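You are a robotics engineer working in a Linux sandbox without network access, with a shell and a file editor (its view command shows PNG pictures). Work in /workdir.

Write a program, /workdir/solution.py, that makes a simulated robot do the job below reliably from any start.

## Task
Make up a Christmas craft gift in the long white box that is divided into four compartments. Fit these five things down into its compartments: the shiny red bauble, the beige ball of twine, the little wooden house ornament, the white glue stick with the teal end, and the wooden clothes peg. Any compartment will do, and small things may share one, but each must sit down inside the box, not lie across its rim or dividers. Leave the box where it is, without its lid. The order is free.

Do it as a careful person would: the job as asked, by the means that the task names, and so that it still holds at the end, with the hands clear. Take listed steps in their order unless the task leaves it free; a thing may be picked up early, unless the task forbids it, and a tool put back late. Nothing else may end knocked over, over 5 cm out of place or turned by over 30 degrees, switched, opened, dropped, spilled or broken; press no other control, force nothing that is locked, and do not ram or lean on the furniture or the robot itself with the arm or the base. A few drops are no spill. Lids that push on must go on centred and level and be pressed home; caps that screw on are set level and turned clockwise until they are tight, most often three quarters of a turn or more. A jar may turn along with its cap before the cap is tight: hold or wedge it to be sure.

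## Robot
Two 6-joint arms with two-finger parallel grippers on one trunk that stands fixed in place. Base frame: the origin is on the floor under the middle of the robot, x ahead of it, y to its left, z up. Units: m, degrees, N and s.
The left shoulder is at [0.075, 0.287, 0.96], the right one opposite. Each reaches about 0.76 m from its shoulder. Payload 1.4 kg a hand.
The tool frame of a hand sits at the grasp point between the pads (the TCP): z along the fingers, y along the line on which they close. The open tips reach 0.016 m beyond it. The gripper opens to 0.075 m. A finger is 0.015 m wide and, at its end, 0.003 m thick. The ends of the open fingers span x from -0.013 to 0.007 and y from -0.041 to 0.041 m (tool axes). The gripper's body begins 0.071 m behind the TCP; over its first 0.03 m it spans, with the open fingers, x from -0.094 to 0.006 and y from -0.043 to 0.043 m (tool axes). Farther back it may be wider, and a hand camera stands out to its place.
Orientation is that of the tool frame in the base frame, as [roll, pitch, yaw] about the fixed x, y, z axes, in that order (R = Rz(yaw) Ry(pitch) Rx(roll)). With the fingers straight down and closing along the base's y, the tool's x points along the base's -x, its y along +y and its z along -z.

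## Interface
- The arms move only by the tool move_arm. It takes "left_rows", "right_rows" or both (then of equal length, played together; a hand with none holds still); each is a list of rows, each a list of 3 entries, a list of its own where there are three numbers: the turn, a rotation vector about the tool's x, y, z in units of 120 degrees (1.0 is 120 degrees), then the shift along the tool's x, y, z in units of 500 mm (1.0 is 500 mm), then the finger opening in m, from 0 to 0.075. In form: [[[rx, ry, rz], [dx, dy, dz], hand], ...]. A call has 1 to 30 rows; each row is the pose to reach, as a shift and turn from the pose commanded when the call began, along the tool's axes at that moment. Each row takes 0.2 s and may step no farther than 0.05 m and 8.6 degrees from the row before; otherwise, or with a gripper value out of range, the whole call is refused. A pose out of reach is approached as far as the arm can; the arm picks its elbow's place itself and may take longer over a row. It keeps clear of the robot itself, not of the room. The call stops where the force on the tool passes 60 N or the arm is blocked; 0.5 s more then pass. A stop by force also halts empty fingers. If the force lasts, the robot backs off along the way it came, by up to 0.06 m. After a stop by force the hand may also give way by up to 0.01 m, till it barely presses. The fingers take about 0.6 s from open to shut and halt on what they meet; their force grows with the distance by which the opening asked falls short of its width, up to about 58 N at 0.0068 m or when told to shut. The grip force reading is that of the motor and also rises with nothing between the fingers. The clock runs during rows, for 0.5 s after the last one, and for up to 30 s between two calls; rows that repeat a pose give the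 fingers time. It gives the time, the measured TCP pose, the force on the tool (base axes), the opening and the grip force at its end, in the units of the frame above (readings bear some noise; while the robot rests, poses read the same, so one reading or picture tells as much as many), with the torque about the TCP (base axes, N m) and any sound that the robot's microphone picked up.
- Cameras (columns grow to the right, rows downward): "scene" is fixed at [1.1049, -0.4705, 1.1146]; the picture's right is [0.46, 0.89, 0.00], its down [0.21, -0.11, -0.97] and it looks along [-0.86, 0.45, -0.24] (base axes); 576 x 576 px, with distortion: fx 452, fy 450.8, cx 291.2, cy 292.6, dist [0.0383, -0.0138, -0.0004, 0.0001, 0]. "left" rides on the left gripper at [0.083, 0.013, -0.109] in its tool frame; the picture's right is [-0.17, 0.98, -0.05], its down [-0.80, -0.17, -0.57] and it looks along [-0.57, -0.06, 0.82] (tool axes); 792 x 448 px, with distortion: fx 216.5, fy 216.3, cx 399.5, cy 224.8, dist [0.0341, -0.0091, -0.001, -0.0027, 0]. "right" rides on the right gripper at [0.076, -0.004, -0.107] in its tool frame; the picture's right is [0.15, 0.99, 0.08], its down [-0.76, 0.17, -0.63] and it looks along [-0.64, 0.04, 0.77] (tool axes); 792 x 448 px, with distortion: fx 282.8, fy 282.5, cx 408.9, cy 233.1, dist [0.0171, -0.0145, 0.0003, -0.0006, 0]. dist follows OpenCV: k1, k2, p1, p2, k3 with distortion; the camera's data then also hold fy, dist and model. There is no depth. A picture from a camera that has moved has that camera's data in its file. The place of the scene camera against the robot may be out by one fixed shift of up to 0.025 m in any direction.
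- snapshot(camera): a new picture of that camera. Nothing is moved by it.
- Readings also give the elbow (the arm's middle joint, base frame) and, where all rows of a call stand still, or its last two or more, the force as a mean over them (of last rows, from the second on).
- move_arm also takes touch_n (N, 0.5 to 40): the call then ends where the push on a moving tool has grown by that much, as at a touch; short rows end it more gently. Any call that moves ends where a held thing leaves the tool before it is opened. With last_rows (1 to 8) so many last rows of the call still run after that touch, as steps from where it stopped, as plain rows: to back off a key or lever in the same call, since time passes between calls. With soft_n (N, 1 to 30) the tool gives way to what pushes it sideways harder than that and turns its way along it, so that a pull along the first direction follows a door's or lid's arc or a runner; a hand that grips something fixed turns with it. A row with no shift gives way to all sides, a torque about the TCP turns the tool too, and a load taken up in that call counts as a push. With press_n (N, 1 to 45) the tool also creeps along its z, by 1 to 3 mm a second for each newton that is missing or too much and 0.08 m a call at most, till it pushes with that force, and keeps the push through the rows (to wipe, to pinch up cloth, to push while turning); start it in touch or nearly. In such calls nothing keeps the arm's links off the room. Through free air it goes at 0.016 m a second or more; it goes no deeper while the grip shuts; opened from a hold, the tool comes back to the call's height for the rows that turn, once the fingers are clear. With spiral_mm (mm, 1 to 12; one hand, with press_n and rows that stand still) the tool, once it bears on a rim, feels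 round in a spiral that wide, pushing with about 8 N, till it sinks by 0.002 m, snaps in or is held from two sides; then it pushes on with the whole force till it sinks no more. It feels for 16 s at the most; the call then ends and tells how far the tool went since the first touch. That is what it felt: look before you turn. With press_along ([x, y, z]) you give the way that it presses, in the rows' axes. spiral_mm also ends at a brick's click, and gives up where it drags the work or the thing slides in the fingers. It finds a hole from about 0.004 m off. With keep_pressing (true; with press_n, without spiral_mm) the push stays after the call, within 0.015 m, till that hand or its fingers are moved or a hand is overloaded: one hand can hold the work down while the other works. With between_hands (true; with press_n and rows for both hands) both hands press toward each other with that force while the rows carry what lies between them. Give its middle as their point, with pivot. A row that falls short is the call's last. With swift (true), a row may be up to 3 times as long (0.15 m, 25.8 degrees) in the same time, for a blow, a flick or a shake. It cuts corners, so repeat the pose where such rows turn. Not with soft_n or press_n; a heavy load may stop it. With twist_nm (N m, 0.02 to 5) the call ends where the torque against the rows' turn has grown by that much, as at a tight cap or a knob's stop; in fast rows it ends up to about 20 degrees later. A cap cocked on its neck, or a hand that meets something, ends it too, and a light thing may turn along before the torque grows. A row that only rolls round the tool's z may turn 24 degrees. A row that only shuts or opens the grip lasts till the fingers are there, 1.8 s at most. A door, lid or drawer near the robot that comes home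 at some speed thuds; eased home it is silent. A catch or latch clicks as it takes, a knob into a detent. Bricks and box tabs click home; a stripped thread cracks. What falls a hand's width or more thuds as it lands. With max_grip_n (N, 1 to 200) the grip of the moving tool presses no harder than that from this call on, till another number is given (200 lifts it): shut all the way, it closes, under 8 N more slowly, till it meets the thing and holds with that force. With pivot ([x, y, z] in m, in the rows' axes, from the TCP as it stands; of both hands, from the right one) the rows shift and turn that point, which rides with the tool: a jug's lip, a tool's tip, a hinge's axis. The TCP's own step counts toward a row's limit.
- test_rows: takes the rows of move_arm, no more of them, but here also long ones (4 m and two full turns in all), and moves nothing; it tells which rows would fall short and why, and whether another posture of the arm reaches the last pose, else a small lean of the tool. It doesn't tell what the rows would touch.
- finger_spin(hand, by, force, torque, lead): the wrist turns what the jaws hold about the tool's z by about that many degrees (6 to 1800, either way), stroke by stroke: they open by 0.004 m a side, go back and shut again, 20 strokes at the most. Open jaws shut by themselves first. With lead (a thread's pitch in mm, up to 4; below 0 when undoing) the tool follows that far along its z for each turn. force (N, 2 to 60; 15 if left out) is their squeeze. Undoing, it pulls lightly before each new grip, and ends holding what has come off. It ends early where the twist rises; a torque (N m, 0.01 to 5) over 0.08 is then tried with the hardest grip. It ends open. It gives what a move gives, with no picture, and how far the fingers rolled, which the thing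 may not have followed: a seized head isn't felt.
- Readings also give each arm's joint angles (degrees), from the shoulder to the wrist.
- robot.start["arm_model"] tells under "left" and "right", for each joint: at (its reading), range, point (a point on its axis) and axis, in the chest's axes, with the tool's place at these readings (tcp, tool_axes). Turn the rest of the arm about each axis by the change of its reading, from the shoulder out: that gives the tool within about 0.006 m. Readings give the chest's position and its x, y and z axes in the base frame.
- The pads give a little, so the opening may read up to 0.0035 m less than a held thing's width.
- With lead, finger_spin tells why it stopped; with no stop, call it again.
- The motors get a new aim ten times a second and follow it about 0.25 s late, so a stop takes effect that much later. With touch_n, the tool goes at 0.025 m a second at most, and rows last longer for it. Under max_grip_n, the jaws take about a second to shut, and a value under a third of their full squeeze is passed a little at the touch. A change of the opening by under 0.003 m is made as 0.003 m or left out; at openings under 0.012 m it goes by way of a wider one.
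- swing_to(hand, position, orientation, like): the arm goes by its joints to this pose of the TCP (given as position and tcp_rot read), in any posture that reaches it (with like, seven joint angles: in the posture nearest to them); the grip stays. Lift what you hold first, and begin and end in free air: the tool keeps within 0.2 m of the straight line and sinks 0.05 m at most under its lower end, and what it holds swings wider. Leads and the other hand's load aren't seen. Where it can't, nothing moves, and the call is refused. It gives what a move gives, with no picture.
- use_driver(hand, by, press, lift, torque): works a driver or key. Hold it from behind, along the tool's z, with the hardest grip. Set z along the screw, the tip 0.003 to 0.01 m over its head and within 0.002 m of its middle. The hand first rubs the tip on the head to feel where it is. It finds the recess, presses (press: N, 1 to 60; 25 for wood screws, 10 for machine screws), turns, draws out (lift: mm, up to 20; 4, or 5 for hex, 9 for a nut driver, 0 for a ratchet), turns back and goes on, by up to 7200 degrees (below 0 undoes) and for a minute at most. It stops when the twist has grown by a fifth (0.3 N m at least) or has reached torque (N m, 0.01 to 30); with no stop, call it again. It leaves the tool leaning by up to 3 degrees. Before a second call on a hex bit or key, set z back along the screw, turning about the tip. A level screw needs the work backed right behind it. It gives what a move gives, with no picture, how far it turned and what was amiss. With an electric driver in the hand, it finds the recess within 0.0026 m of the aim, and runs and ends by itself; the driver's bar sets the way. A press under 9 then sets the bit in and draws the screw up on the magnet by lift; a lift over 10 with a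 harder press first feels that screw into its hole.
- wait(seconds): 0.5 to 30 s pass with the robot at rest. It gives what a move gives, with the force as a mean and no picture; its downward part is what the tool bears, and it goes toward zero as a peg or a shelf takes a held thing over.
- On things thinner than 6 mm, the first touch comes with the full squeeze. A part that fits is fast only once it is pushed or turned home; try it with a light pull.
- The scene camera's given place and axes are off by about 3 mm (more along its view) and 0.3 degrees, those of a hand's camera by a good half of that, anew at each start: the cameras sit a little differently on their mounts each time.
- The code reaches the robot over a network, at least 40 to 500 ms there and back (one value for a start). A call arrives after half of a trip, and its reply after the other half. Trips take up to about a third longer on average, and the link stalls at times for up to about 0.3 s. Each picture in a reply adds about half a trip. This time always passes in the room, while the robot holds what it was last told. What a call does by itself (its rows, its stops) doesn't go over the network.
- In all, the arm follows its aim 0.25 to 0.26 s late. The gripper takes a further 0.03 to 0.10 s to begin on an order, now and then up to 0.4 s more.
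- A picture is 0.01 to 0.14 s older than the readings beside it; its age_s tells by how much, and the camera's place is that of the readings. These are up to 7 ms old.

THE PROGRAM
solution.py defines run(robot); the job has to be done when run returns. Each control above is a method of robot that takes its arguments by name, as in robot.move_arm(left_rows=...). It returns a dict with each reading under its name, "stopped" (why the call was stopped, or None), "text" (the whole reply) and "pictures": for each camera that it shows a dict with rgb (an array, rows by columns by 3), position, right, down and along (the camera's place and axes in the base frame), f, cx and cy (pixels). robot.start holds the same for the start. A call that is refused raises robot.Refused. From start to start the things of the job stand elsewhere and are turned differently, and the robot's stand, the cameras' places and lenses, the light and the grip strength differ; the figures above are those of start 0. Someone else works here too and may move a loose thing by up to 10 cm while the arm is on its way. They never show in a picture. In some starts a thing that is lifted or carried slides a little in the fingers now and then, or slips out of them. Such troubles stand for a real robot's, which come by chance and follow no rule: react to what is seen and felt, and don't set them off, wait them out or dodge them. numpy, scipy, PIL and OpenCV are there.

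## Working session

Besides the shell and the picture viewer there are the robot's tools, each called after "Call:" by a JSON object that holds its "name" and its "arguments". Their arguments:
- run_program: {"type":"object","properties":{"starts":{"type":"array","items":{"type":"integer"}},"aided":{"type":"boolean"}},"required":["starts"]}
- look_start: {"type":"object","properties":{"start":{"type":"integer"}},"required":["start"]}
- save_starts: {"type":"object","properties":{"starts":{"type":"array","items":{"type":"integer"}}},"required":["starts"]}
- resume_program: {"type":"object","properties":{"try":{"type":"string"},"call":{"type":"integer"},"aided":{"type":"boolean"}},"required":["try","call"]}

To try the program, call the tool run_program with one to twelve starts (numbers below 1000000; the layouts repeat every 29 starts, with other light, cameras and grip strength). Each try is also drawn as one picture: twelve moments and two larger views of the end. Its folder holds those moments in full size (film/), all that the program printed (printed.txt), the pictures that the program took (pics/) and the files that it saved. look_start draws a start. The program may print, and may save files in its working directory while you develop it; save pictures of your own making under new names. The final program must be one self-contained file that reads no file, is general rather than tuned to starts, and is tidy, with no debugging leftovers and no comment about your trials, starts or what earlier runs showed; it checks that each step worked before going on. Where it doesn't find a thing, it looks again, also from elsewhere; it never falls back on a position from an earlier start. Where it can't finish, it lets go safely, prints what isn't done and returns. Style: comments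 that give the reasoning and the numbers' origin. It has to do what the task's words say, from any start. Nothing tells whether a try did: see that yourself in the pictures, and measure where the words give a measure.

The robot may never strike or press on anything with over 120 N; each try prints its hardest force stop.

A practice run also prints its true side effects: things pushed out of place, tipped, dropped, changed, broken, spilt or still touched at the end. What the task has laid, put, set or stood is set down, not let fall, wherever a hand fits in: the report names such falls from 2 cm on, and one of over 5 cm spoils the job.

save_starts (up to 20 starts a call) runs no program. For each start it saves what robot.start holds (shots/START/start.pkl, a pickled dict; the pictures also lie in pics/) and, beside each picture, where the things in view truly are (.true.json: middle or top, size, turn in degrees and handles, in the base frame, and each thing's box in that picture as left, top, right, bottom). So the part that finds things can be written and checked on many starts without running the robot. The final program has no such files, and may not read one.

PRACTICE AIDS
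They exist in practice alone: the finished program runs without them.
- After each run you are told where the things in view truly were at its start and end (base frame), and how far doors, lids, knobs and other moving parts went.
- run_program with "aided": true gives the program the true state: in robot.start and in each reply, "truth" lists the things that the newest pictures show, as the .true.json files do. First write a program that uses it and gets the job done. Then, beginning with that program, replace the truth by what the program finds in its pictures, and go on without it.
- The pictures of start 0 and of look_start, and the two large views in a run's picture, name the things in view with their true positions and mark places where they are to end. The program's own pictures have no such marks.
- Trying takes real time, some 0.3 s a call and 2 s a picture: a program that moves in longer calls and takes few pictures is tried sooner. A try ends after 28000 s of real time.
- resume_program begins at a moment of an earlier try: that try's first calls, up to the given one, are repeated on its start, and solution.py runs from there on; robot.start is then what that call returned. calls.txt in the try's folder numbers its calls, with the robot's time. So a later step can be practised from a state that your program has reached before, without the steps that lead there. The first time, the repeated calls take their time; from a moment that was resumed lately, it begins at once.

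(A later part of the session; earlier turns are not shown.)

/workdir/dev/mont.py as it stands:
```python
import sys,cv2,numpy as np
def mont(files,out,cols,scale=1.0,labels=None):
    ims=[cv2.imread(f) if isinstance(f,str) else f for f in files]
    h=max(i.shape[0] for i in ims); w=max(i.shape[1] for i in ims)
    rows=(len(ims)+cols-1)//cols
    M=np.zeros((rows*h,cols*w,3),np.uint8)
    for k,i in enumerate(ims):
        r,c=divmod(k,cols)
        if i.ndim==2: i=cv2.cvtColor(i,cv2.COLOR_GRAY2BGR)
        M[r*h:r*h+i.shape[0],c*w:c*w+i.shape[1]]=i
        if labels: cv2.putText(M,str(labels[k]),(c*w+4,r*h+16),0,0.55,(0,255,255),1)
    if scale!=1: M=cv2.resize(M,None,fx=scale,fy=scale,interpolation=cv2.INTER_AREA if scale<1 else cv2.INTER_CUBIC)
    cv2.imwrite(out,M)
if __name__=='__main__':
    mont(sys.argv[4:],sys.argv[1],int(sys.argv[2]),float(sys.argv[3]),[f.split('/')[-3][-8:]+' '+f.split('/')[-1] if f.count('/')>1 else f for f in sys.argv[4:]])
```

```bash
cd /workdir && cat parts/70_plan.py; cat dev/trace.py; cat dev/rerun.py; cat dev/ed.py; ls; ls runs 2>/dev/null | tail -20
```

```text
# ------------------------------------------------------------------ planning
# The fingers flare to 10 cm, the compartments are 6.5 cm wide and the far ones lie at
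# the end of the arms' reach. So grip and resting place are chosen together, by a random
# search for the least risk. Room is reckoned with balls, as rows of (x, y, z, radius).

PICK_PLAY, RELEASE_PLAY = 20 * MM, 8 * MM  # opening beyond a thing's width
GENTLE_FALL = 15 * MM  # from 2 cm on a thing counts as let fall


def past_corner(a, b):
    """Signed distance from the quarter plane in which a and b are both negative."""
    return np.where(np.minimum(a, b) > 0, np.sqrt(a * a + b * b), np.maximum(a, b))


def slot_sides(slot):
    """Where compartment 0 to 3 begins and ends along the box."""
    low = np.where(slot > 0, (slot - 2) * DIVIDER_PITCH + DIVIDER / 2, WALL - BOX_X)
    high = np.where(slot < 3, (slot - 1) * DIVIDER_PITCH - DIVIDER / 2, BOX_X - WALL)
    return np.float32(low * MM), np.float32(high * MM)


def slot_at(place):
    """The compartment at a place in the box's frame; None beside the box."""
    if abs(place[0]) < BOX_X * MM and abs(place[1]) < BOX_Y * MM:
        return np.clip(np.floor(place[0] / (DIVIDER_PITCH * MM)) + 2, 0, 3)
    return None


def box_room(balls, slot=None):
    """Clearance of balls (box frame) that come down beside the box or into a compartment."""
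    x, y, z, radius = np.moveaxis(balls, -1, 0)
    z = z - 2 * MM  # a finger's edge dips between two of its balls
    over_rim = z - BOX_TOP * MM
    beside = past_corner(abs(x) - BOX_X * MM, abs(y) - BOX_Y * MM)
    room = past_corner(beside, over_rim)
    if slot is not None:
        low, high = slot_sides(np.asarray(slot)[..., None])
        within = np.minimum(past_corner(-beside - WALL * MM, over_rim),
                            past_corner(np.minimum(x - low, high - x), z - DIVIDER_TOP * MM))
        # Only the hand's large parts may hang outside: a wall could pass between small balls.
        room = np.where(radius > 14 * MM, np.maximum(within, room), within)
    return (room - radius).min(-1)


def ball_room(coming, lying):
    """Clearance of balls (..., n, 4) that come from above to balls (m, 4) that lie there."""
    room = np.full(coming.shape[:-1], np.float32(0.1))
    if len(lying):
        outside = np.maximum((lying[:, :3] - lying[:, 3:]).min(0) - UP - coming[..., :3],
                             coming[..., :3] - (lying[:, :3] + lying[:, 3:]).max(0))
        near = outside.max(-1) < coming[..., 3] + 15 * MM
        x, y, z, radius = coming[near].T.copy()
        room[near] = np.min([np.sqrt((x - a) ** 2 + (y - b) ** 2 + np.maximum(z - c, 0) ** 2) - r
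                             for a, b, c, r in np.float32(lying)], 0) - radius
    return room.min(-1)


def risk(room):
    """1 at a touch, falling off with 2.5 mm, which is about how exactly the hand moves."""
    depth = -np.asarray(room, float) / (2.5 * MM)
    return np.where(depth < 0, np.exp(np.minimum(depth, 0)), (1 + depth) ** 2)


def reach_risk(calibration, hand, tool):
    """Risk of a tool pose, and of the last 15 mm down to it; a degree counts as 1 mm."""
    room = np.minimum(*[within_reach(calibration.joints(hand, shifted(tool, rise * UP), 1))
                        for rise in (0, 0.015)])
    joints = backward(hand, tool)
    too_far = norm((forward(hand, joints) - tool)[..., :3, 3])
    # Past 50 degrees of tilt the forearm comes down among the things on the table.
    flat = np.maximum(np.arccos(-0.999 * tool[..., 2, 2]) - 50 * DEG, 0) / (15 * DEG)
    # With the elbow under 45 degrees, the hand's height scatters by 5 mm and more.
    shaky = 0.3 * ramp(joints[..., 2], 50 * DEG, 25 * DEG)
    return risk(room / DEG * MM - too_far) + flat ** 2 + shaky + 0.5 * (1 + tool[..., 2, 2])


Way = namedtuple("Way", "risk side slot genes opening pick grasp spot lying coming")


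def among(ways, index):
    return Way(*[field[index] for field in ways])


class Planner:
    """The ways to take one thing from where it lies and set it into the box.

    A way has the fingers' opening and the tool's pose at the pick, the thing's pose in
    the tool's frame (`grasp`) and in the box's at the release (`spot`), and the balls of
    the thing (`lying`) and of thing and gripper (`coming`) there. It is made from 16
    genes between -1 and 1: eight for the grip and eight for the spot.
    """

    def __init__(self, calibration, thing, where, around):
        self.calibration, self.thing, self.where = calibration, thing, where
        self.around = around  # the balls of each other thing, in the box's frame
        self.reserved = []  # those of the things and grippers that are still to come
        self.held = None  # once gripped: the grasp, and the gap between the pads

    def grips(self, hand, genes):
        """For genes of grips: risk, opening, tool pose, grasp and the width held."""
        thing, rotation = self.thing, self.where[:3, :3]
        heading, cant, lean, slide, climb, bite, skew, tip = genes.T
        across = (about(2, np.pi * heading) @ about(0, 45 * DEG * cant))[:, :, 1] @ rotation
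        if len(thing.flats):
            across = thing.flats[(across @ thing.flats.T).argmax(1)]
        spans = across @ thing.body.corners.T
        width, middle = np.ptp(spans, axis=1), (spans.max(1) + spans.min(1)) / 2
        point = np.c_[slide, 0 * slide, np.maximum(climb, 0) * abs(across[:, 1])] * thing.slide
        point += across * (middle - (point * across).sum(1))[:, None]
        y = across @ rotation.T
        x = unit(np.cross(UP + 1e-6, y))
        upright = pose(np.stack([x, y, np.cross(x, y)], -1), apply(self.where, point))
        bite = thing.bite + (3 + 7 * bite) * MM
        # The pad's middle line runs back from the tip by 0.3 mm for each mm up.
        leaning = (pose(about(1, -(10 + 65 * lean) * DEG))
                   @ pose(place=np.c_[MM + 0.3 * bite, 0 * bite, bite - 16 * MM]))
        grasp = inverse(upright @ leaning) @ self.where
        # The hand may come askew: the light thing then turns square to the pads as they shut.
        tool = upright @ pose(about(2, 30 * DEG * skew ** 3) @ about(0, 30 * DEG * tip ** 3)) @ leaning
        needed = 2 * abs(apply(inverse(tool) @ self.where, thing.shape.corners)[..., 1]).max(1)
        opening = np.minimum(needed + PICK_PLAY, WIDEST)

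        to_box = inverse(self.calibration.box())
        gripper = gripper_at(to_box @ tool, opening)
        risks = (reach_risk(self.calibration, hand, tool) + risk(bite - thing.bite + 4 * MM)
                 + risk(2 * (gripper[..., 2] - gripper[..., 3]).min(1) + 4 * MM)
                 + risk(box_room(gripper, slot_at((to_box @ self.where)[:3, 3])))
                 + sum(risk(ball_room(gripper, balls) - 3 * MM) for balls in self.around)
                 + 0.05 * slide ** 2 + (point[:, 2] / (30 * MM)) ** 2 + 0.3 * y[:, 2] ** 2
                 + 2 * skew ** 4 + 6 * tip ** 4)
        if len(thing.loop):
            x, y, z, radius = np.moveaxis(balls_at(grasp, thing.loop), -1, 0)
            # Distance from a shut finger: from its tip, its front, its slanting back, its pad.
            off = np.max([z - 16 * MM, x - 7 * MM, 0.62 * z - 0.79 * x - 16.5 * MM,
                          width[:, None] / 2 - abs(y)], 0)
            risks += risk((np.minimum(off, z + 66 * MM) - radius).min(1) + 2 * MM)
        return risks, opening, tool, grasp, width

    def ways(self, hand, genes):
        thing, box = self.thing, self.calibration.box()
        if self.held:
            grasp, width = (np.repeat([value], len(genes), 0) for value in self.held)
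            risks, opening, pick = 0, width, self.where @ inverse(grasp)
        else:
            risks, opening, pick, grasp, width = self.grips(hand, genes[:, :8])
        sway, (heading, drop, slot, along, across) = genes[:, 8:11], genes[:, 11:].T
        slot = np.floor(1.999 * slot + 2)
        spot = pose(about(2, np.pi * heading) @ self.where[:3, :3] @ turn(sway * thing.sway))
        balls = balls_at(spot, thing.balls)
        least = (balls[..., :3] - balls[..., 3:]).min(1).T
        most = (balls[..., :3] + balls[..., 3:]).max(1).T
        inner = (BOX_Y - WALL) * MM
        for k, share, (low, high) in (0, along, slot_sides(slot)), (1, across, (-inner, inner)):
            spot[:, k, 3] = ((1 - share) * (low - least[k]) + (1 + share) * (high - most[k])) / 2
        spot[:, 2, 3] = FLOOR * MM - least[2] + (drop + 1) ** 2 * 9 * MM
        rest = FLOOR * MM - (thing.body.corners @ self.where[2, :3]).min()
        fall = np.maximum(spot[:, 2, 3] - rest, 0)
        place = spot @ inverse(grasp)
        lying, gripper = balls_at(spot, thing.balls), gripper_at(place, width + RELEASE_PLAY)
        coming = np.concatenate([lying, gripper], 1)
        # A finger that grazes a wall only nudges the box; a thing on its top edge is stuck.
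        risks = (risks + reach_risk(self.calibration, hand, box @ place)
                 + risk(box_room(lying, slot) + MM) + risk(box_room(gripper, slot) + 2 * MM)
                 + risk((gripper[..., 2] - gripper[..., 3]).min(1) + 3 * MM)
                 + sum(risk(ball_room(coming, balls)) for balls in self.around)
                 + sum(risk(ball_room(lying * [1, 1, -1, 1], balls * [1, 1, -1, 1]))
                       for balls in self.reserved)
                 + 0.3 * fall / GENTLE_FALL + (fall / GENTLE_FALL) ** 3 + 0.05 * (sway ** 2).sum(1))
        if thing is BAUBLE:
            # Its stiff loop has to get under the dividers' tops, too, and 5 degrees
            # of doubt about its heading make 7 mm at its end.
            loop = lying[:, 1:]
            risks += (risk(DIVIDER_TOP * MM + fall - loop[..., 2].max(1))
                      + risk(box_room(loop, slot) - 9 * MM))
        return Way(risks, np.full(len(genes), SIDE[hand]), slot, genes, opening, pick, grasp, spot,
                   lying, coming)

    def search(self, hand, seeds=np.zeros((0, 16)), slot=None, rounds=30):
        """The least risky way for each of 15 parts of each compartment (or of one), best
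        first. Keeping them all lets things make room for each other."""
        genes = np.vstack([seeds, RANDOM.uniform(-1, 1, (1500, 16))])
        kept, kept_risks = np.zeros((0, 16)), np.zeros(0)
        for scale in np.geomspace(0.4, 0.08, rounds):
            if slot is not None:
                genes[:, 13] = (slot - 1.5) / 2
            risks = np.r_[kept_risks, self.ways(hand, genes).risk]
            genes, risks = np.vstack([kept, genes])[risks.argsort()], np.sort(risks)
            parts = np.floor((0.9995 * genes[:, 13:] + 1) / 2 * [4, 3, 5]) @ [15, 5, 1]
            first = np.sort(np.unique(parts, return_index=True)[1])
            kept, kept_risks = genes[first], risks[first]
            odds = 1 / (kept_risks + 1)
            genes = kept[RANDOM.choice(len(kept), 500, p=odds / odds.sum())]
            genes += (RANDOM.normal(0, scale, genes.shape) * RANDOM.exponential(1, (500, 1))
                      * (RANDOM.random(genes.shape) < 0.3))
            genes[:, [0, 11]] = wrap(np.pi * genes[:, [0, 11]]) / np.pi
            genes = np.clip(genes, -1, 1)
        return self.ways(hand, kept)

    def revise(self, hand, way):
        """A way brought up to date; if it has grown riskier, the best one in its compartment."""
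        same = among(self.ways(hand, way.genes[None]), 0)
        if same.risk < way.risk + 0.3:
            return same
        return among(self.search(hand, way.genes[None], way.slot), 0)


def arrange(options):
    """One way for each thing, in their order, so that together they risk least."""
    beam = [(0.0, [])]
    for ways in options:
        longer = []
        for total, chosen in beam:
            risks = total + ways.risk + sum(risk(ball_room(ways.coming, way.lying))
                                            + 0.1 * (ways.slot == way.slot) for way in chosen)
            longer += [(risks[k], chosen + [among(ways, k)]) for k in np.argsort(risks)[:25]]
        longer.sort(key=lambda entry: entry[0])
        # No more than four alike in their compartments, or these would crowd out the rest.
        beam, counts = [], Counter()
        for total, chosen in longer:
            slots = tuple(way.slot for way in chosen)
            counts[slots] += 1
            if counts[slots] <= (4 if len(chosen) > 1 else 15) and len(beam) < 120:
                beam.append((total, chosen))
    return beam[0]
# ---- development tracing (not part of the final program)
import resource,builtins,pickle,time,traceback
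np.set_printoptions(precision=1,suppress=True,linewidth=220)
_LOG=open('log.txt','w',buffering=1);_REC=[];_S={'n':0,'pic':0,'t':0,'truth':{}}
def _log(*a):
    m=resource.getrusage(0).ru_maxrss>>10
    if m>_S.get('m',0)+20: _S['m']=m;builtins.print(f"[{_S['n']} {_S['t']:.0f}s] MEM",m,file=_LOG)
    builtins.print(f"[{_S['n']} {_S['t']:.0f}s]",*a,file=_LOG)
def print(*a): _log('PRINT',*a);builtins.print(*a)
_LONG={'box':'divided bauble box',TWINE:'ball of twine',HOUSE:'wooden house ornament',BAUBLE:'boxed bauble',GLUE:'glue stick',PEG:'clothes peg'}
def _a(T): return f'tilt{np.arccos(-T[2,2]*.9999)/DEG:3.0f} cant{np.arcsin(T[2,1])/DEG:4.0f} lean{np.arctan2(-T[2,0],-T[2,2])/DEG:4.0f}'
def _p(T): return f"{T[:3,3]/MM} rpy{Rotation.from_matrix(T[:3,:3]).as_euler('xyz',degrees=True).round()}"
def _w(w): return f"{'LR'[int(w.side<0)]}{w.slot:.0f} risk {w.risk:.1f} pick {_a(w.pick)} sk{(30*w.genes[6:8]**3).round()} grasp {w.grasp[:3,3]/MM} place {_a(w.spot@inverse(w.grasp))} spot {_p(w.spot)} room {box_room(w.lying,w.slot)/MM:.0f} {box_room(w.coming[len(w.lying):],w.slot)/MM:.0f}"
class _Robot:
    def __init__(s,r): s.r=r;s.start=r.start;s.Refused=r.Refused;_REC.append(r.start);_S['truth'].update({t['name']:t for t in r.start.get('truth',[])})
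    def move_arm(s,**k):
        o=s.r.move_arm(**k);_S['n']+=1;_S['t']=o['t'];_S['last']=o;_REC.append({a:b for a,b in o.items() if a not in('truth',) and (a!='text' or o['stopped'])})
        odd={a:b for a,b in o.items() if b and a not in('t','text','truth','pictures') and not a.startswith(('left_','right_','chest')) and 'allow a turn' not in a}
        if odd:_log('ODD',odd)
        return o
    def snapshot(s,**k):
        if _S['n']>560: raise KeyError('too long')
        o=s.r.snapshot(**k);_S['n']+=1;_S['pic']+=1;_REC.append(o);_S['truth'].update({t['name']:t for t in o.get('truth',[])});return o
def _wrap(owner,name,after):
    f=getattr(owner,name) if owner else globals()[name]
    def g(*a,**k):
        t=time.process_time();r=f(*a,**k);_S['dt']=time.process_time()-t;after(r,*a,**k);return r
    setattr(owner,name,g) if owner else globals().__setitem__(name,g)
def _draw(view,items,name):
    im=cv2.resize(view.rgb[...,::-1],None,fx=1.5,fy=1.5,interpolation=cv2.INTER_CUBIC)
    for sh,T,col in items:
        _,P,px,st=view.outline(sh,T[None])
        for p,s,z in zip(px,st,P[:,2]):
            a=((p-s*.25+.5)*1.5-.5)*16;b=((p+s*.25+.5)*1.5-.5)*16
            if z>.02 and abs(a).max()<1e6: cv2.line(im,tuple(int(x) for x in a),tuple(int(x) for x in b),col,1,cv2.LINE_AA,4)
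    cv2.imwrite(name,im)
def _follow(r,s,postures,**k):
    B=inverse(s.calibration.box());T=s.tool();G=postures[-1]
    _log('   mv',s.hand[0],'at',(B@T)[:3,3]/MM,'err',(B@T-B@G)[:3,3]/MM,'F',_S['last'][s.hand+'_ft_force'],f'gap {s.gap/MM:.1f}','trim',s.trim/MM,f'j3 {s.joints[2]/DEG:.0f}')
def _send(r,s,aims,**k): _AIMS.append((_S['n'],s.hand,np.array(aims),s.aim,s.goal,s.drag,s.joints,s.trim,s.load and s.load.name))
_AIMS=[]
def _look(v,s):
    v.n=_S['n'];_log(f'  pic {v.n}',s.hand,_a(s.tool()))
def _sight(r,s,v,others=()):
    m=np.ravel(v.match(BOX,s.box()[None],others=others))
    _log(f'  box in pic {v.n}',r,f'{m[0]/(m[1]+.01):.2f} seen {m[1]:.2f}',s.state[-4:-1]/MM,round(s.state[-1]/DEG,1));_draw(v,[(BOX,s.box(),(255,0,0))]+[(a,b,(0,255,255)) for a,b in others],f'b{v.n:03d}.jpg')
def _err(cal,th,T):
    t=_S['truth']
    if _LONG['box'] not in t or _LONG[th] not in t: return ''
    b=t[_LONG['box']];B=pose(about(2,b['yaw']*DEG),b['centre'][:2]+[b['centre'][2]-.0328]);E=cal.box()
    if B[:3,0]@E[:3,0]<0:B=B@pose(about(2,np.pi))
    C=th.shape.corners;c=(C.min(0)+C.max(0))/2-(th is HOUSE)*np.array([.003,0,0])
    return f"ERR {(apply(inverse(E)@T,c[None])-apply(inverse(B),np.array([t[_LONG[th]]['centre']])))[0]/MM}"
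def _watch(r,s,arm):
    if arm.load:
        v=r[0];T=s.calibration.tool(v.hand,v.joints)@arm.grasp;B=inverse(s.calibration.box())
        _log('  held',arm.load.name,_p(B@T),_err(s.calibration,arm.load,T),'ray',10*unit((B@T-B@v.pose)[:3,3]))
_wrap(Scene,'watch',_watch)
def _find(r,s,th,views,*a,**k):
    _log(f' find {th.name} {[v.n for v in views]} {a} -> {r:.2f}',*([_p(s.in_box(th)),_err(s.calibration,th,s.where(th))] if th in s.places else []),f"{_S['dt']:.0f}s")
    if th in s.places and len(views)<5:
        for v in views:_draw(v,[(th.shape,s.where(th),(0,255,0))],f'f{v.n:03d}.jpg')
def _inhand(r,v,th,g,f):
    m=np.ravel(v.match(th.body,r[None],blur=.8))
    _log(f'  in hand pic {v.n} {m[0]/(m[1]+.1)/th.outline:.2f} seen {m[1]:.2f} moved',(r-g)[:3,3]/MM,turn_vector(r[:3,:3]@g[:3,:3].T)/DEG);_draw(v,[(th.shape,g,(0,0,255)),(th.shape,r,(0,255,0))],f'h{v.n:03d}.jpg')
_wrap(Arm,'send',_send);_wrap(Arm,'follow',_follow);_wrap(Arm,'look',_look);_wrap(Calibration,'sight_box',_sight);_wrap(Scene,'find',_find);_wrap(None,'in_hand',_inhand)
_wrap(Arm,'lower',lambda r,s,g,*a:_log('  lower',a,'miss',s.miss(g)[0]/MM))
_wrap(Arm,'grip',lambda r,s,o,**k:_log(f'  grip {o/MM:.1f} gap {s.gap/MM:.1f}',_S['last'][s.hand+'_grip_force'],'at',(inverse(s.calibration.box())@s.tool())[:3,3]/MM))
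_wrap(Planner,'revise',lambda r,s,h,w,**k:_log(' revise',f"{_S['dt']:.0f}s",_w(r)))
_wrap(None,'arrange',lambda r,o:[_log(f'PLAN {r[0]:.1f}',_w(w)) for w in r[1]])
_wrap(Calibration,'find_box',lambda r,s,*a:_log(' find_box',r,f"{_S['dt']:.0f}s"))
_run=run
def run(robot):
    t=time.time()
    try:_run(_Robot(robot))
    except Exception: print(traceback.format_exc())
    finally:
        _log(f'END real {time.time()-t:.0f}s cpu {time.process_time():.0f}s pics',_S['pic']);pickle.dump(_AIMS,open('aims.pkl','wb'));pickle.dump(_REC,open('rec.pkl','wb'))
# replays a recorded run through a built file: python rerun.py file run
import os; os.environ["OMP_NUM_THREADS"]=os.environ["OPENBLAS_NUM_THREADS"]="1"
import sys,pickle
rec=pickle.load(open(f'/workdir/runs/{sys.argv[2]}/rec.pkl','rb'));src=open(sys.argv[1]).read();d='/tmp/re/'+sys.argv[2];os.makedirs(d,exist_ok=True);os.chdir(d)
exec(src);cv2.setNumThreads(1)
class Fake:
    class Refused(Exception):pass
    start=rec[0];n=0
    def move_arm(s,**k): s.n+=1;assert 'left_position' in rec[s.n];return rec[s.n]
    def snapshot(s,**k): s.n+=1;assert 'left_position' not in rec[s.n];return rec[s.n]
run(Fake())
def ed(f,*pairs):
    import glob
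    p=glob.glob(f'/workdir/parts/{f}*')[0] if f[0].isdigit() else f'/workdir/{f}';s=open(p).read()
    for x in pairs:
        assert s.count(x[0])==1,(f,x[0],s.count(x[0]))
        if len(x)==2: s=s.replace(*x)
        else: a=s.index(x[0]);b=s.index(x[1],a);s=s[:a]+x[2]+s[b:]
    open(p,'w').write(s)
__pycache__
dev
parts
pics
runs
shots
solution.py
start0
012_start4
012_start5
012_start6
012_start7
013_start11
013_start7
014_start10
014_start12
014_start13
014_start14
014_start25
014_start5
014_start8
014_start9
015_start16
015_start17
015_start19
015_start20
015_start21
015_start22
```

```bash
cd /workdir && grep -n -E "find|PRINT|PLAN" runs/015_start17/log.txt | cut -c1-200 | sed -n 1,110p; ls runs/015_start17 | head -100 | tr '\n' ' '
```

```text
16:[8 12s]  find_box True 13s
31:[17 41s]  find red bauble [8, 6, 4, 2, 17, 15, 13, 11] () -> 1.01 [  79.6 -233.2   24.8] rpy[ 14. -14. -39.] ERR [ 0.9  1.5 -1.4] 16s
32:[17 41s]  find glue stick [8, 6, 4, 2, 17, 15, 13, 11] () -> 0.98 [ 200.7 -161.7   12.5] rpy[-0.  0. 46.] ERR [-1.5  0.2  0.7] 6s
33:[17 41s]  find ball of twine [8, 6, 4, 2, 17, 15, 13, 11] () -> 1.56 [-268.7   13.5   28.6] rpy[ 0.  0. 51.] ERR [ 0.7  1.  -1.1] 3s
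34:[17 41s]  find wooden house [8, 6, 4, 2, 17, 15, 13, 11] () -> 0.88 [-134.9  140.4   27.8] rpy[ -0.   0. 113.] ERR [ 0.1  0.4 -0.5] 20s
35:[17 41s]  find clothes peg [8, 6, 4, 2, 17, 15, 13, 11] () -> 0.87 [ -59.  -197.8    4. ] rpy[ 0.  0. 21.] ERR [-0.   1.1 -1.8] 11s
36:[17 41s] PLAN 7.1 R2 risk 1.2 pick tilt 31 cant  -0 lean  31 sk[-0.  0.] grasp [-8.9  0.  20.5] place tilt 26 cant -12 lean  23 spot [ 47.2 -17.6  13.4] rpy[-12.   7.  84.] room 7 3
37:[17 41s] PLAN 7.1 R3 risk 2.1 pick tilt 34 cant  -0 lean  34 sk[-1.  0.] grasp [-10.1   0.   13.9] place tilt 34 cant -17 lean  30 spot [107.6  -3.5  27.1] rpy[-18.   4.  97.] room 9 -1
38:[17 41s] PLAN 7.1 R2 risk 2.6 pick tilt 16 cant   2 lean -16 sk[-7.  0.] grasp [-4.3  0.   5. ] place tilt 40 cant  12 lean  39 spot [36.  21.5 43.5] rpy[  50.   29. -106.] room 2 1
39:[17 41s] PLAN 7.1 L0 risk 0.4 pick tilt 19 cant   0 lean  19 sk[ 0. -0.] grasp [-4.9  0.   2.9] place tilt 20 cant   4 lean  19 spot [-100.8    7.4   35.5] rpy[  4.   1. -17.] room 3 6
40:[17 41s] PLAN 7.1 L1 risk 0.3 pick tilt 33 cant  -0 lean  33 sk[0. 0.] grasp [-5.2 -4.6  2. ] place tilt 36 cant   3 lean  36 spot [-25.3  -6.9  34.5] rpy[-4. -3. 92.] room 10 7
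44:[19 74s]  find clothes peg [19] (0.02, 0.45) -> 0.87 [ -59.5 -198.     4. ] rpy[ 0.  0. 20.] ERR [-0.6  0.9 -1.8] 0s
45:[19 74s]  find clothes peg [19] (0.02, 0.45) -> 0.90 [ -57.8 -197.4    4. ] rpy[ 0.  0. 21.] ERR [ 1.1  1.4 -1.8] 0s
56:[26 82s]  find clothes peg [26] (0.02, 0.45) -> 0.91 [ -53.5 -195.9    4. ] rpy[ 0.  0. 21.] ERR [ 5.5  3.  -1.8] 0s
57:[26 82s]  find clothes peg [19, 26] (0.02, 0.45) -> 0.74 [ -57.9 -197.5    4. ] rpy[ 0.  0. 21.] ERR [ 1.   1.4 -1.8] 1s
95:[53 117s]  find clothes peg [53] (0.042, 0.75) -> 0.42 [ 46.2 -16.7  11.9] rpy[-9.  6. 83.] ERR [-0.1  0.4  2.1] 2s
96:[53 117s]  find clothes peg [53] (0.126, 0.75) -> 0.42 [ 46.2 -16.7  11.9] rpy[-9.  6. 83.] ERR [-0.1  0.4  2.1] 3s
100:[55 126s]  find clothes peg [55] (0.042, 0.75) -> 0.47 [ 46.2 -16.7  11.9] rpy[-9.  6. 83.] ERR [-0.1  0.4  2.1] 2s
101:[55 126s]  find clothes peg [55] (0.126, 0.75) -> 0.47 [ 46.2 -16.7  11.9] rpy[-9.  6. 83.] ERR [-0.1  0.4  2.1] 3s
105:[57 133s]  find clothes peg [57] (0.042, 0.75) -> 0.74 [ 46.2 -16.7  11.9] rpy[-9.  6. 83.] ERR [-0.1  0.4  2.1] 2s
106:[57 133s]  find clothes peg [57] (0.126, 0.75) -> 0.74 [ 46.2 -16.7  11.9] rpy[-9.  6. 83.] ERR [-0.1  0.4  2.1] 3s
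107:[57 133s]  find clothes peg [53, 55, 57] (0.168,) -> 0.43 [ 46.2 -16.7  11.9] rpy[-9.  6. 83.] ERR [-0.1  0.4  2.1] 8s
134:[75 178s]  find clothes peg [66, 64, 62, 60, 75, 73, 71, 69] () -> 0.17 [ 241.7 -134.     4. ] rpy[ 0.  0. 59.] ERR [ 195.4 -116.9   -5.8] 10s
139:[77 191s]  find clothes peg [77] (0.042, 0.75) -> 0.24 [ 241.6 -134.1    4. ] rpy[ 0.  0. 59.] ERR [ 195.4 -116.9   -5.8] 0s
140:[77 191s]  find clothes peg [77] (0.126, 0.75) -> 0.24 [ 241.6 -134.1    4. ] rpy[ 0.  0. 59.] ERR [ 195.4 -116.9   -5.8] 1s
145:[79 196s]  find clothes peg [79] (0.042, 0.75) -> 0.23 [ 241.7 -134.     4. ] rpy[ 0.  0. 59.] ERR [ 195.4 -116.8   -5.8] 1s
146:[79 196s]  find clothes peg [79] (0.126, 0.75) -> 0.24 [ 241.7 -134.     4. ] rpy[ 0.  0. 59.] ERR [ 195.4 -116.8   -5.8] 1s
151:[81 202s]  find clothes peg [81] (0.042, 0.75) -> 0.18 [ 241.7 -133.8    4. ] rpy[ 0.  0. 59.] ERR [ 195.5 -116.6   -5.8] 1s
152:[81 202s]  find clothes peg [81] (0.126, 0.75) -> 0.18 [ 241.7 -133.8    4. ] rpy[ 0.  0. 59.] ERR [ 195.5 -116.6   -5.8] 2s
153:[81 202s]  find clothes peg [77, 79, 81] (0.168,) -> 0.21 [ 241.7 -133.8    4. ] rpy[ 0.  0. 59.] ERR [ 195.5 -116.6   -5.8] 6s
174:[95 235s]  find clothes peg [88, 86, 84, 95, 93, 91] () -> 0.14 [ 45.5 -20.    8. ] rpy[ 0.  0. 82.] ERR [-0.8 -2.9 -1.8] 18s
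178:[97 259s]  find clothes peg [97] (0.042, 0.75) -> 0.86 [ 45.6 -20.7   8. ] rpy[ 0.  0. 83.] ERR [-0.7 -3.6 -1.8] 0s
179:[97 259s] PLAN 5.1 R3 risk 2.0 pick tilt 33 cant  -0 lean  33 sk[-0.  0.] grasp [-10.3   0.   13.8] place tilt 34 cant -17 lean  29 spot [107.6  -5.7  26.9] rpy[-18.   4.  97.] room 7 -1
180:[97 259s] PLAN 5.1 R2 risk 2.4 pick tilt 14 cant -11 lean   9 sk[-0. -0.] grasp [-2.8  0.   9.9] place tilt 41 cant  15 lean  38 spot [35.  29.6 40.7] rpy[ 21.  25. -98.] room 3 0
181:[97 259s] PLAN 5.1 L0 risk 0.4 pick tilt 19 cant   0 lean  19 sk[0. 0.] grasp [-5.4  0.   1.3] place tilt 20 cant   4 lean  19 spot [-100.7    3.5   34.6] rpy[  4.   1. -15.] room 3 7
182:[97 259s] PLAN 5.1 L1 risk 0.3 pick tilt 34 cant  -0 lean  34 sk[ 0. -0.] grasp [-5.1 -4.6  2.2] place tilt 37 cant   0 lean  37 spot [-25.4 -11.7  33.7] rpy[-3. -0. 90.] room 11 6
186:[99 277s]  find glue stick [99] (0.02, 0.45) -> 1.16 [ 202.  -161.6   11.6] rpy[ 0.  0. 46.] ERR [-0.2  0.2 -0.2] 0s
187:[99 277s]  find glue stick [99] (0.02, 0.45) -> 1.16 [ 202.1 -161.5   11.6] rpy[ 0.  0. 46.] ERR [-0.2  0.3 -0.2] 0s
198:[106 284s]  find glue stick [106] (0.02, 0.45) -> 0.16 [ 202.1 -161.3   11.6] rpy[ 0.  0. 46.] ERR [-0.2  0.6 -0.2] 0s
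199:[106 284s] PRINT The glue stick: it is not where it was.
205:[110 290s]  find glue stick [110] (0.042, 0.75) -> 1.08 [ 199.9 -163.4   12.4] rpy[-0. -0. 46.] ERR [-2.4 -1.6  0.6] 0s
206:[110 290s] PLAN 4.9 R2 risk 1.8 pick tilt 43 cant  -0 lean  43 sk[0. 0.] grasp [-13.9   0.   19.4] place tilt 31 cant  -5 lean  31 spot [31.2  3.5 26.6] rpy[-5. 12. 98.] room 10 0
207:[110 290s] PLAN 4.9 R3 risk 2.5 pick tilt 21 cant -16 lean  13 sk[ 0. -0.] grasp [-2.6  0.  10.5] place tilt 41 cant  14 lean  39 spot [101.7  18.9  40.1] rpy[ 17.  26. -96.] room 4 0
208:[110 290s] PLAN 4.9 L0 risk 0.3 pick tilt 19 cant   0 lean  19 sk[0. 0.] grasp [-5.6  0.   0.7] place tilt 19 cant   4 lean  19 spot [-100.7    3.5   34.6] rpy[  4.   1. -15.] room 3 7
209:[110 290s] PLAN 4.9 L1 risk 0.3 pick tilt 34 cant  -0 lean  34 sk[ 0. -0.] grasp [-5.2 -4.6  2.1] place tilt 37 cant   0 lean  37 spot [-25.3 -11.2  33.8] rpy[-3. -0. 90.] room 11 6
213:[112 306s]  find glue stick [112] (0.02, 0.45) -> 0.03 [ 199.9 -163.4   12.4] rpy[-0. -0. 46.] ERR [-2.4 -1.6  0.6] 0s
214:[112 306s] PRINT The glue stick: it is not where it was.
219:[115 310s]  find glue stick [115] (0.042, 0.75) -> 1.12 [ 201.4 -160.6   11.3] rpy[ 0.  0. 46.] ERR [-0.8  1.2 -0.5] 0s
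220:[115 310s] PLAN 5.0 R2 risk 1.8 pick tilt 41 cant  -0 lean  41 sk[0. 0.] grasp [-14.2  -0.   19.6] place tilt 30 cant  -5 lean  29 spot [31.3  1.5 25.7] rpy[-5. 12. 98.] room 12 1
221:[115 310s] PLAN 5.0 R3 risk 2.5 pick tilt 21 cant -16 lean  13 sk[ 0. -0.] grasp [-2.6  0.  10.5] place tilt 41 cant  14 lean  39 spot [101.7  18.9  40.1] rpy[ 17.  26. -96.] room 4 0
222:[115 310s] PLAN 5.0 L0 risk 0.3 pick tilt 19 cant   0 lean  19 sk[0. 0.] grasp [-5.6  0.   0.6] place tilt 19 cant   4 lean  19 spot [-100.7    3.5   34.7] rpy[  4.   1. -15.] room 3 7
223:[115 310s] PLAN 5.0 L1 risk 0.3 pick tilt 34 cant  -0 lean  34 sk[-0. -0.] grasp [-5.2 -4.6  2.1] place tilt 37 cant   0 lean  37 spot [-25.3 -11.2  33.8] rpy[-3. -0. 90.] room 11 6
227:[117 326s]  find glue stick [117] (0.02, 0.45) -> 0.44 [ 201.5 -160.7   11.3] rpy[ 0.  0. 46.] ERR [-0.8  1.1 -0.5] 0s
228:[117 326s] PRINT The glue stick: it is not where it was.
233:[120 330s]  find glue stick [120] (0.042, 0.75) -> 1.09 [ 201.7 -160.9   11.3] rpy[-0.  0. 46.] ERR [-0.6  0.9 -0.5] 0s
234:[120 330s] PLAN 4.9 R2 risk 1.8 pick tilt 41 cant   0 lean  41 sk[ 0. -0.] grasp [-14.2  -0.   19.6] place tilt 30 cant  -5 lean  29 spot [31.3 -0.4 25.7] rpy[-5. 11. 98.] room 12 1
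235:[120 330s] PLAN 4.9 R3 risk 2.4 pick tilt 20 cant -16 lean  13 sk[-0. -0.] grasp [-2.6  0.  10.5] place tilt 42 cant  15 lean  40 spot [102.2  18.7  40.5] rpy[ 17.  26. -97.] room 4 0
236:[120 330s] PLAN 4.9 L0 risk 0.3 pick tilt 19 cant   0 lean  19 sk[0. 0.] grasp [-5.6  0.   0.8] place tilt 19 cant   4 lean  19 spot [-100.7    3.4   34.7] rpy[  4.   1. -15.] room 3 7
237:[120 330s] PLAN 4.9 L1 risk 0.3 pick tilt 34 cant  -0 lean  34 sk[-0. -0.] grasp [-5.2 -4.6  2.1] place tilt 37 cant   0 lean  37 spot [-25.3 -11.2  33.8] rpy[-3. -0. 90.] room 11 6
241:[122 346s]  find glue stick [122] (0.02, 0.45) -> 0.94 [ 203.  -161.    11.5] rpy[ 0.  0. 46.] ERR [ 0.8  0.8 -0.3] 0s
242:[122 346s]  find glue stick [122] (0.02, 0.45) -> 0.94 [ 202.9 -161.2   11.7] rpy[ 0.  0. 46.] ERR [ 0.6  0.7 -0.1] 0s
252:[128 351s]  find glue stick [128] (0.02, 0.45) -> 0.08 [ 202.9 -161.    11.7] rpy[ 0.  0. 46.] ERR [65.2 20.2 -1.1] 0s
253:[128 351s] PRINT The glue stick: it is not where it was.
259:[132 357s]  find glue stick [132] (0.042, 0.75) -> 0.98 [ 136.2 -181.5   13.1] rpy[ 0.  0. 40.] ERR [-1.5 -0.4  0.3] 0s
260:[132 357s] PLAN 4.9 R3 risk 2.0 pick tilt 36 cant  -0 lean  36 sk[-1.  0.] grasp [-12.    0.   15.3] place tilt 33 cant -17 lean  29 spot [105.6   1.9  26.3] rpy[-17.   6.  98.] room 10 -1
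261:[132 357s] PLAN 4.9 R2 risk 2.2 pick tilt  6 cant  -3 lean  -5 sk[-0. -0.] grasp [-3.1  0.   9.1] place tilt 40 cant  15 lean  38 spot [35.1 24.3 41.7] rpy[ 36.  26. -99.] room 3 1
262:[132 357s] PLAN 4.9 L0 risk 0.3 pick tilt 19 cant   0 lean  19 sk[ 0. -0.] grasp [-5.6  0.   0.8] place tilt 19 cant   4 lean  19 spot [-100.8    3.4   34.7] rpy[  4.   1. -15.] room 3 7
263:[132 357s] PLAN 4.9 L1 risk 0.3 pick tilt 34 cant  -0 lean  34 sk[0. 0.] grasp [-5.2 -4.6  2.1] place tilt 37 cant   0 lean  37 spot [-25.2 -11.2  33.8] rpy[-3. -0. 90.] room 11 6
267:[134 374s]  find glue stick [134] (0.02, 0.45) -> 1.36 [ 135.4 -181.7   12.5] rpy[ 0.  0. 40.] ERR [-2.2 -0.5 -0.3] 0s
268:[134 374s]  find glue stick [134] (0.02, 0.45) -> 1.36 [ 136.2 -181.1   12.1] rpy[ 0.  0. 40.] ERR [-1.5  0.1 -0.7] 0s
278:[140 380s]  find glue stick [140] (0.02, 0.45) -> 0.18 [ 136.1 -181.    12.1] rpy[ 0.  0. 40.] ERR [-1.5  0.2 -0.7] 0s
279:[140 380s] PRINT The glue stick: it is not where it was.
285:[144 387s]  find glue stick [144] (0.042, 0.75) -> 1.11 [ 137.2 -180.8   12.2] rpy[ 0.  0. 39.] ERR [-0.5  0.4 -0.6] 0s
286:[144 387s] PLAN 5.2 R1 risk 1.4 pick tilt 26 cant   0 lean  26 sk[ 0. -0.] grasp [-15.7  -0.   14.4] place tilt 25 cant  -1 lean  25 spot [-28.4  -5.9  25.1] rpy[-1.  1. 83.] room 7 -0
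287:[144 387s] PLAN 5.2 R2 risk 2.2 pick tilt  6 cant  -4 lean  -4 sk[-0. -0.] grasp [-3.1  0.   9. ] place tilt 40 cant  14 lean  38 spot [34.7 28.3 42. ] rpy[ 35.  26. -99.] room 4 0
288:[144 387s] PLAN 5.2 R3 risk 1.4 pick tilt 36 cant   0 lean  36 sk[ 0. -0.] grasp [-3.6  0.   7.2] place tilt 43 cant  16 lean  40 spot [100.7  19.3  39.7] rpy[ 10.  14. -52.] room 2 2
289:[144 387s] PLAN 5.2 L0 risk 0.2 pick tilt 30 cant  -0 lean  30 sk[ 0. -0.] grasp [-5.2 -4.6  2. ] place tilt 27 cant  -0 lean  27 spot [-93.5  -8.8  33.7] rpy[ 3.  0. 90.] room 12 8
293:[146 404s]  find glue stick [146] (0.02, 0.45) -> 1.36 [ 136.  -181.3   12.2] rpy[ 0.  0. 40.] ERR [-1.7 -0.1 -0.6] 0s
294:[146 404s]  find glue stick [146] (0.02, 0.45) -> 1.36 [ 135.9 -181.4   12.3] rpy[ 0.  0. 40.] ERR [-1.8 -0.2 -0.5] 0s
304:[152 410s]  find glue stick [152] (0.02, 0.45) -> 0.36 [ 135.9 -181.4   12.3] rpy[ 0.  0. 40.] ERR [-1.8 -0.2 -0.5] 0s
305:[152 410s] PRINT The glue stick: it is not where it was.
311:[156 416s]  find glue stick [156] (0.042, 0.75) -> 1.12 [ 136.7 -180.8   12.2] rpy[ 0.  0. 39.] ERR [-0.9  0.4 -0.6] 0s
312:[156 416s] PLAN 2.8 R2 risk 2.2 pick tilt  5 cant  -3 lean  -4 sk[-0. -0.] grasp [-3.1  0.   9. ] place tilt 40 cant  15 lean  38 spot [34.7 28.4 41.4] rpy[ 36.  26. -99.] room 4 0
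313:[156 416s] PLAN 2.8 L0 risk 0.3 pick tilt 19 cant   0 lean  19 sk[-0. -0.] grasp [-5.6  0.   0.8] place tilt 19 cant   4 lean  19 spot [-100.8    3.4   34.7] rpy[  4.   1. -15.] room 3 7
314:[156 416s] PLAN 2.8 L1 risk 0.3 pick tilt 34 cant  -0 lean  34 sk[0. 0.] grasp [-5.2 -4.6  2.1] place tilt 37 cant   0 lean  37 spot [-25.2 -11.3  33.8] rpy[-3. -0. 90.] room 11 6
318:[158 430s]  find red bauble [158] (0.02, 0.45) -> 1.09 [  79.5 -233.6   25.8] rpy[ 18.  -8. -38.] ERR [ 1.5  1.3 -2.8] 2s
319:[158 430s]  find red bauble [158] (0.02, 0.45) -> 1.09 [  79.5 -233.6   25.8] rpy[  8.  -5. -37.] ERR [ 1.8  1.4 -4. ] 2s
329:[164 441s]  find red bauble [164] (0.02, 0.45) -> 0.70 [  80.  -234.7   26.5] rpy[  1. -13. -39.] ERR [ 1.5  0.  -0.2] 2s
330:[164 441s]  find red bauble [158, 164] (0.02, 0.45) -> 0.91 [  79.7 -233.1   25.2] rpy[  7.  -7. -38.] ERR [ 1.8  1.7 -3.8] 4s
371:[193 486s]  find red bauble [193] (0.042, 0.75) -> 0.77 [28.6 32.5 31.2] rpy[ 42.  18. -81.] ERR [ 2.8  0.7 -3.6] 2s
372:[193 486s]  find clothes peg [193] (0.021, 0.75) -> 0.42 [ 45.6 -20.7   8. ] rpy[ 0.  0. 83.] ERR [-3.4  1.1 -1.8] 1s
376:[195 492s]  find clothes peg [195] (0.126, 0.75) -> 0.38 [ 45.6 -20.7   8. ] rpy[ 0.  0. 83.] ERR [-3.4  1.1 -1.8] 4s
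377:[195 492s] PLAN 0.7 L0 risk 0.3 pick tilt 20 cant   0 lean  20 sk[ 0. -0.] grasp [-5.6  0.   0.7] place tilt 20 cant   4 lean  20 spot [-100.8    3.8   34.6] rpy[  4.   1. -15.] room 3 7
378:[195 492s] PLAN 0.7 L1 risk 0.3 pick tilt 34 cant  -0 lean  34 sk[0. 0.] grasp [-5.1 -4.6  2.3] place tilt 38 cant   0 lean  38 spot [-25.  -11.2  33.8] rpy[-3. -0. 90.] room 11 5
383:[198 510s]  find ball of twine [198] (0.02, 0.45) -> 1.60 [-270.    15.1   27.6] rpy[ 0. -0. 53.] ERR [ 1.   1.4 -2.1] 0s
384:[198 510s]  find ball of twine [198] (0.02, 0.45) -> 1.61 [-270.    15.1   27.6] rpy[ 0. -0. 54.] ERR [ 1.   1.4 -2.1] 0s
394:[204 516s]  find ball of twine [204] (0.02, 0.45) -> 1.42 [-269.    14.6   27.6] rpy[-0. -0. 51.] ERR [ 2.   0.8 -2.1] 0s
395:[204 516s]  find ball of twine [198, 204] (0.02, 0.45) -> 1.49 [-269.2   14.8   27.5] rpy[-0. -0. 51.] ERR [ 1.8  1.1 -2.2] 0s
437:[234 550s]  find ball of twine [234] (0.042, 0.75) -> 1.68 [-99.8   4.8  33.7] rpy[-0.  0. 50.] ERR [-1.1  1.2  0. ] 0s
438:[234 550s] PLAN 0.3 L1 risk 0.3 pick tilt 34 cant  -0 lean  34 sk[-0.  0.] grasp [-5.6 -4.6  0.8] place tilt 37 cant   0 lean  37 spot [-24.6  -9.7  33.8] rpy[-3. -0. 90.] room 10 6
442:[236 557s]  find wooden house [236] (0.02, 0.45) -> 1.04 [-133.8  141.    26.8] rpy[  0.   0. 114.] ERR [-0.1 -0.6 -1.5] 0s
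443:[236 557s]  find wooden house [236] (0.02, 0.45) -> 1.05 [-134.   140.9   26.9] rpy[  0.   0. 114.] ERR [-0.2 -0.7 -1.4] 0s
452:[241 562s]  find wooden house [241] (0.02, 0.45) -> 1.03 [-133.1  141.1   27. ] rpy[  0.   0. 113.] ERR [ 0.7 -0.5 -1.3] 0s
453:[241 562s]  find wooden house [236, 241] (0.02, 0.45) -> 1.04 [-132.6  141.4   26.2] rpy[  0.   0. 113.] ERR [ 1.2 -0.2 -2.1] 0s
504:[280 606s]  find wooden house [280] (0.042, 0.75) -> 1.22 [-25.6 -10.9  32.9] rpy[-0.  0. 88.] ERR [-1.  -0.6  0.6] 0s
506:[281 611s] PRINT Not done: the glue stick is not in the box.
aims.pkl b002.jpg b004.jpg b008.jpg b011.jpg b013.jpg b015.jpg b017.jpg b019.jpg b026.jpg b038.jpg b053.jpg b055.jpg b057.jpg b060.jpg b062.jpg b064.jpg b066.jpg b069.jpg b071.jpg b073.jpg b075.jpg b077.jpg b079.jpg b081.jpg b084.jpg b086.jpg b088.jpg b091.jpg b093.jpg b095.jpg b097.jpg b099.jpg b106.jpg b110.jpg b112.jpg b115.jpg b117.jpg b120.jpg b122.jpg b128.jpg b132.jpg b134.jpg b140.jpg b144.jpg b146.jpg b152.jpg b156.jpg b158.jpg b164.jpg b176.jpg b193.jpg b195.jpg b198.jpg b204.jpg b218.jpg b234.jpg b236.jpg b241.jpg b261.jpg b280.jpg calls.txt f019.jpg f026.jpg f053.jpg f055.jpg f057.jpg f077.jpg f079.jpg f081.jpg f097.jpg f099.jpg f106.jpg f110.jpg f112.jpg f115.jpg f117.jpg f120.jpg f122.jpg f128.jpg f132.jpg f134.jpg f140.jpg f144.jpg f146.jpg f152.jpg f156.jpg f158.jpg f164.jpg f193.jpg f195.jpg f198.jpg f204.jpg f234.jpg f236.jpg f241.jpg f280.jpg film film.png h176.jpg 
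```

```bash
cd /workdir/runs/015_start17 && python ../../dev/mont.py /tmp/m.png 2 0.7 f106.jpg f112.jpg f117.jpg f140.jpg
```

```text
(no output)
```

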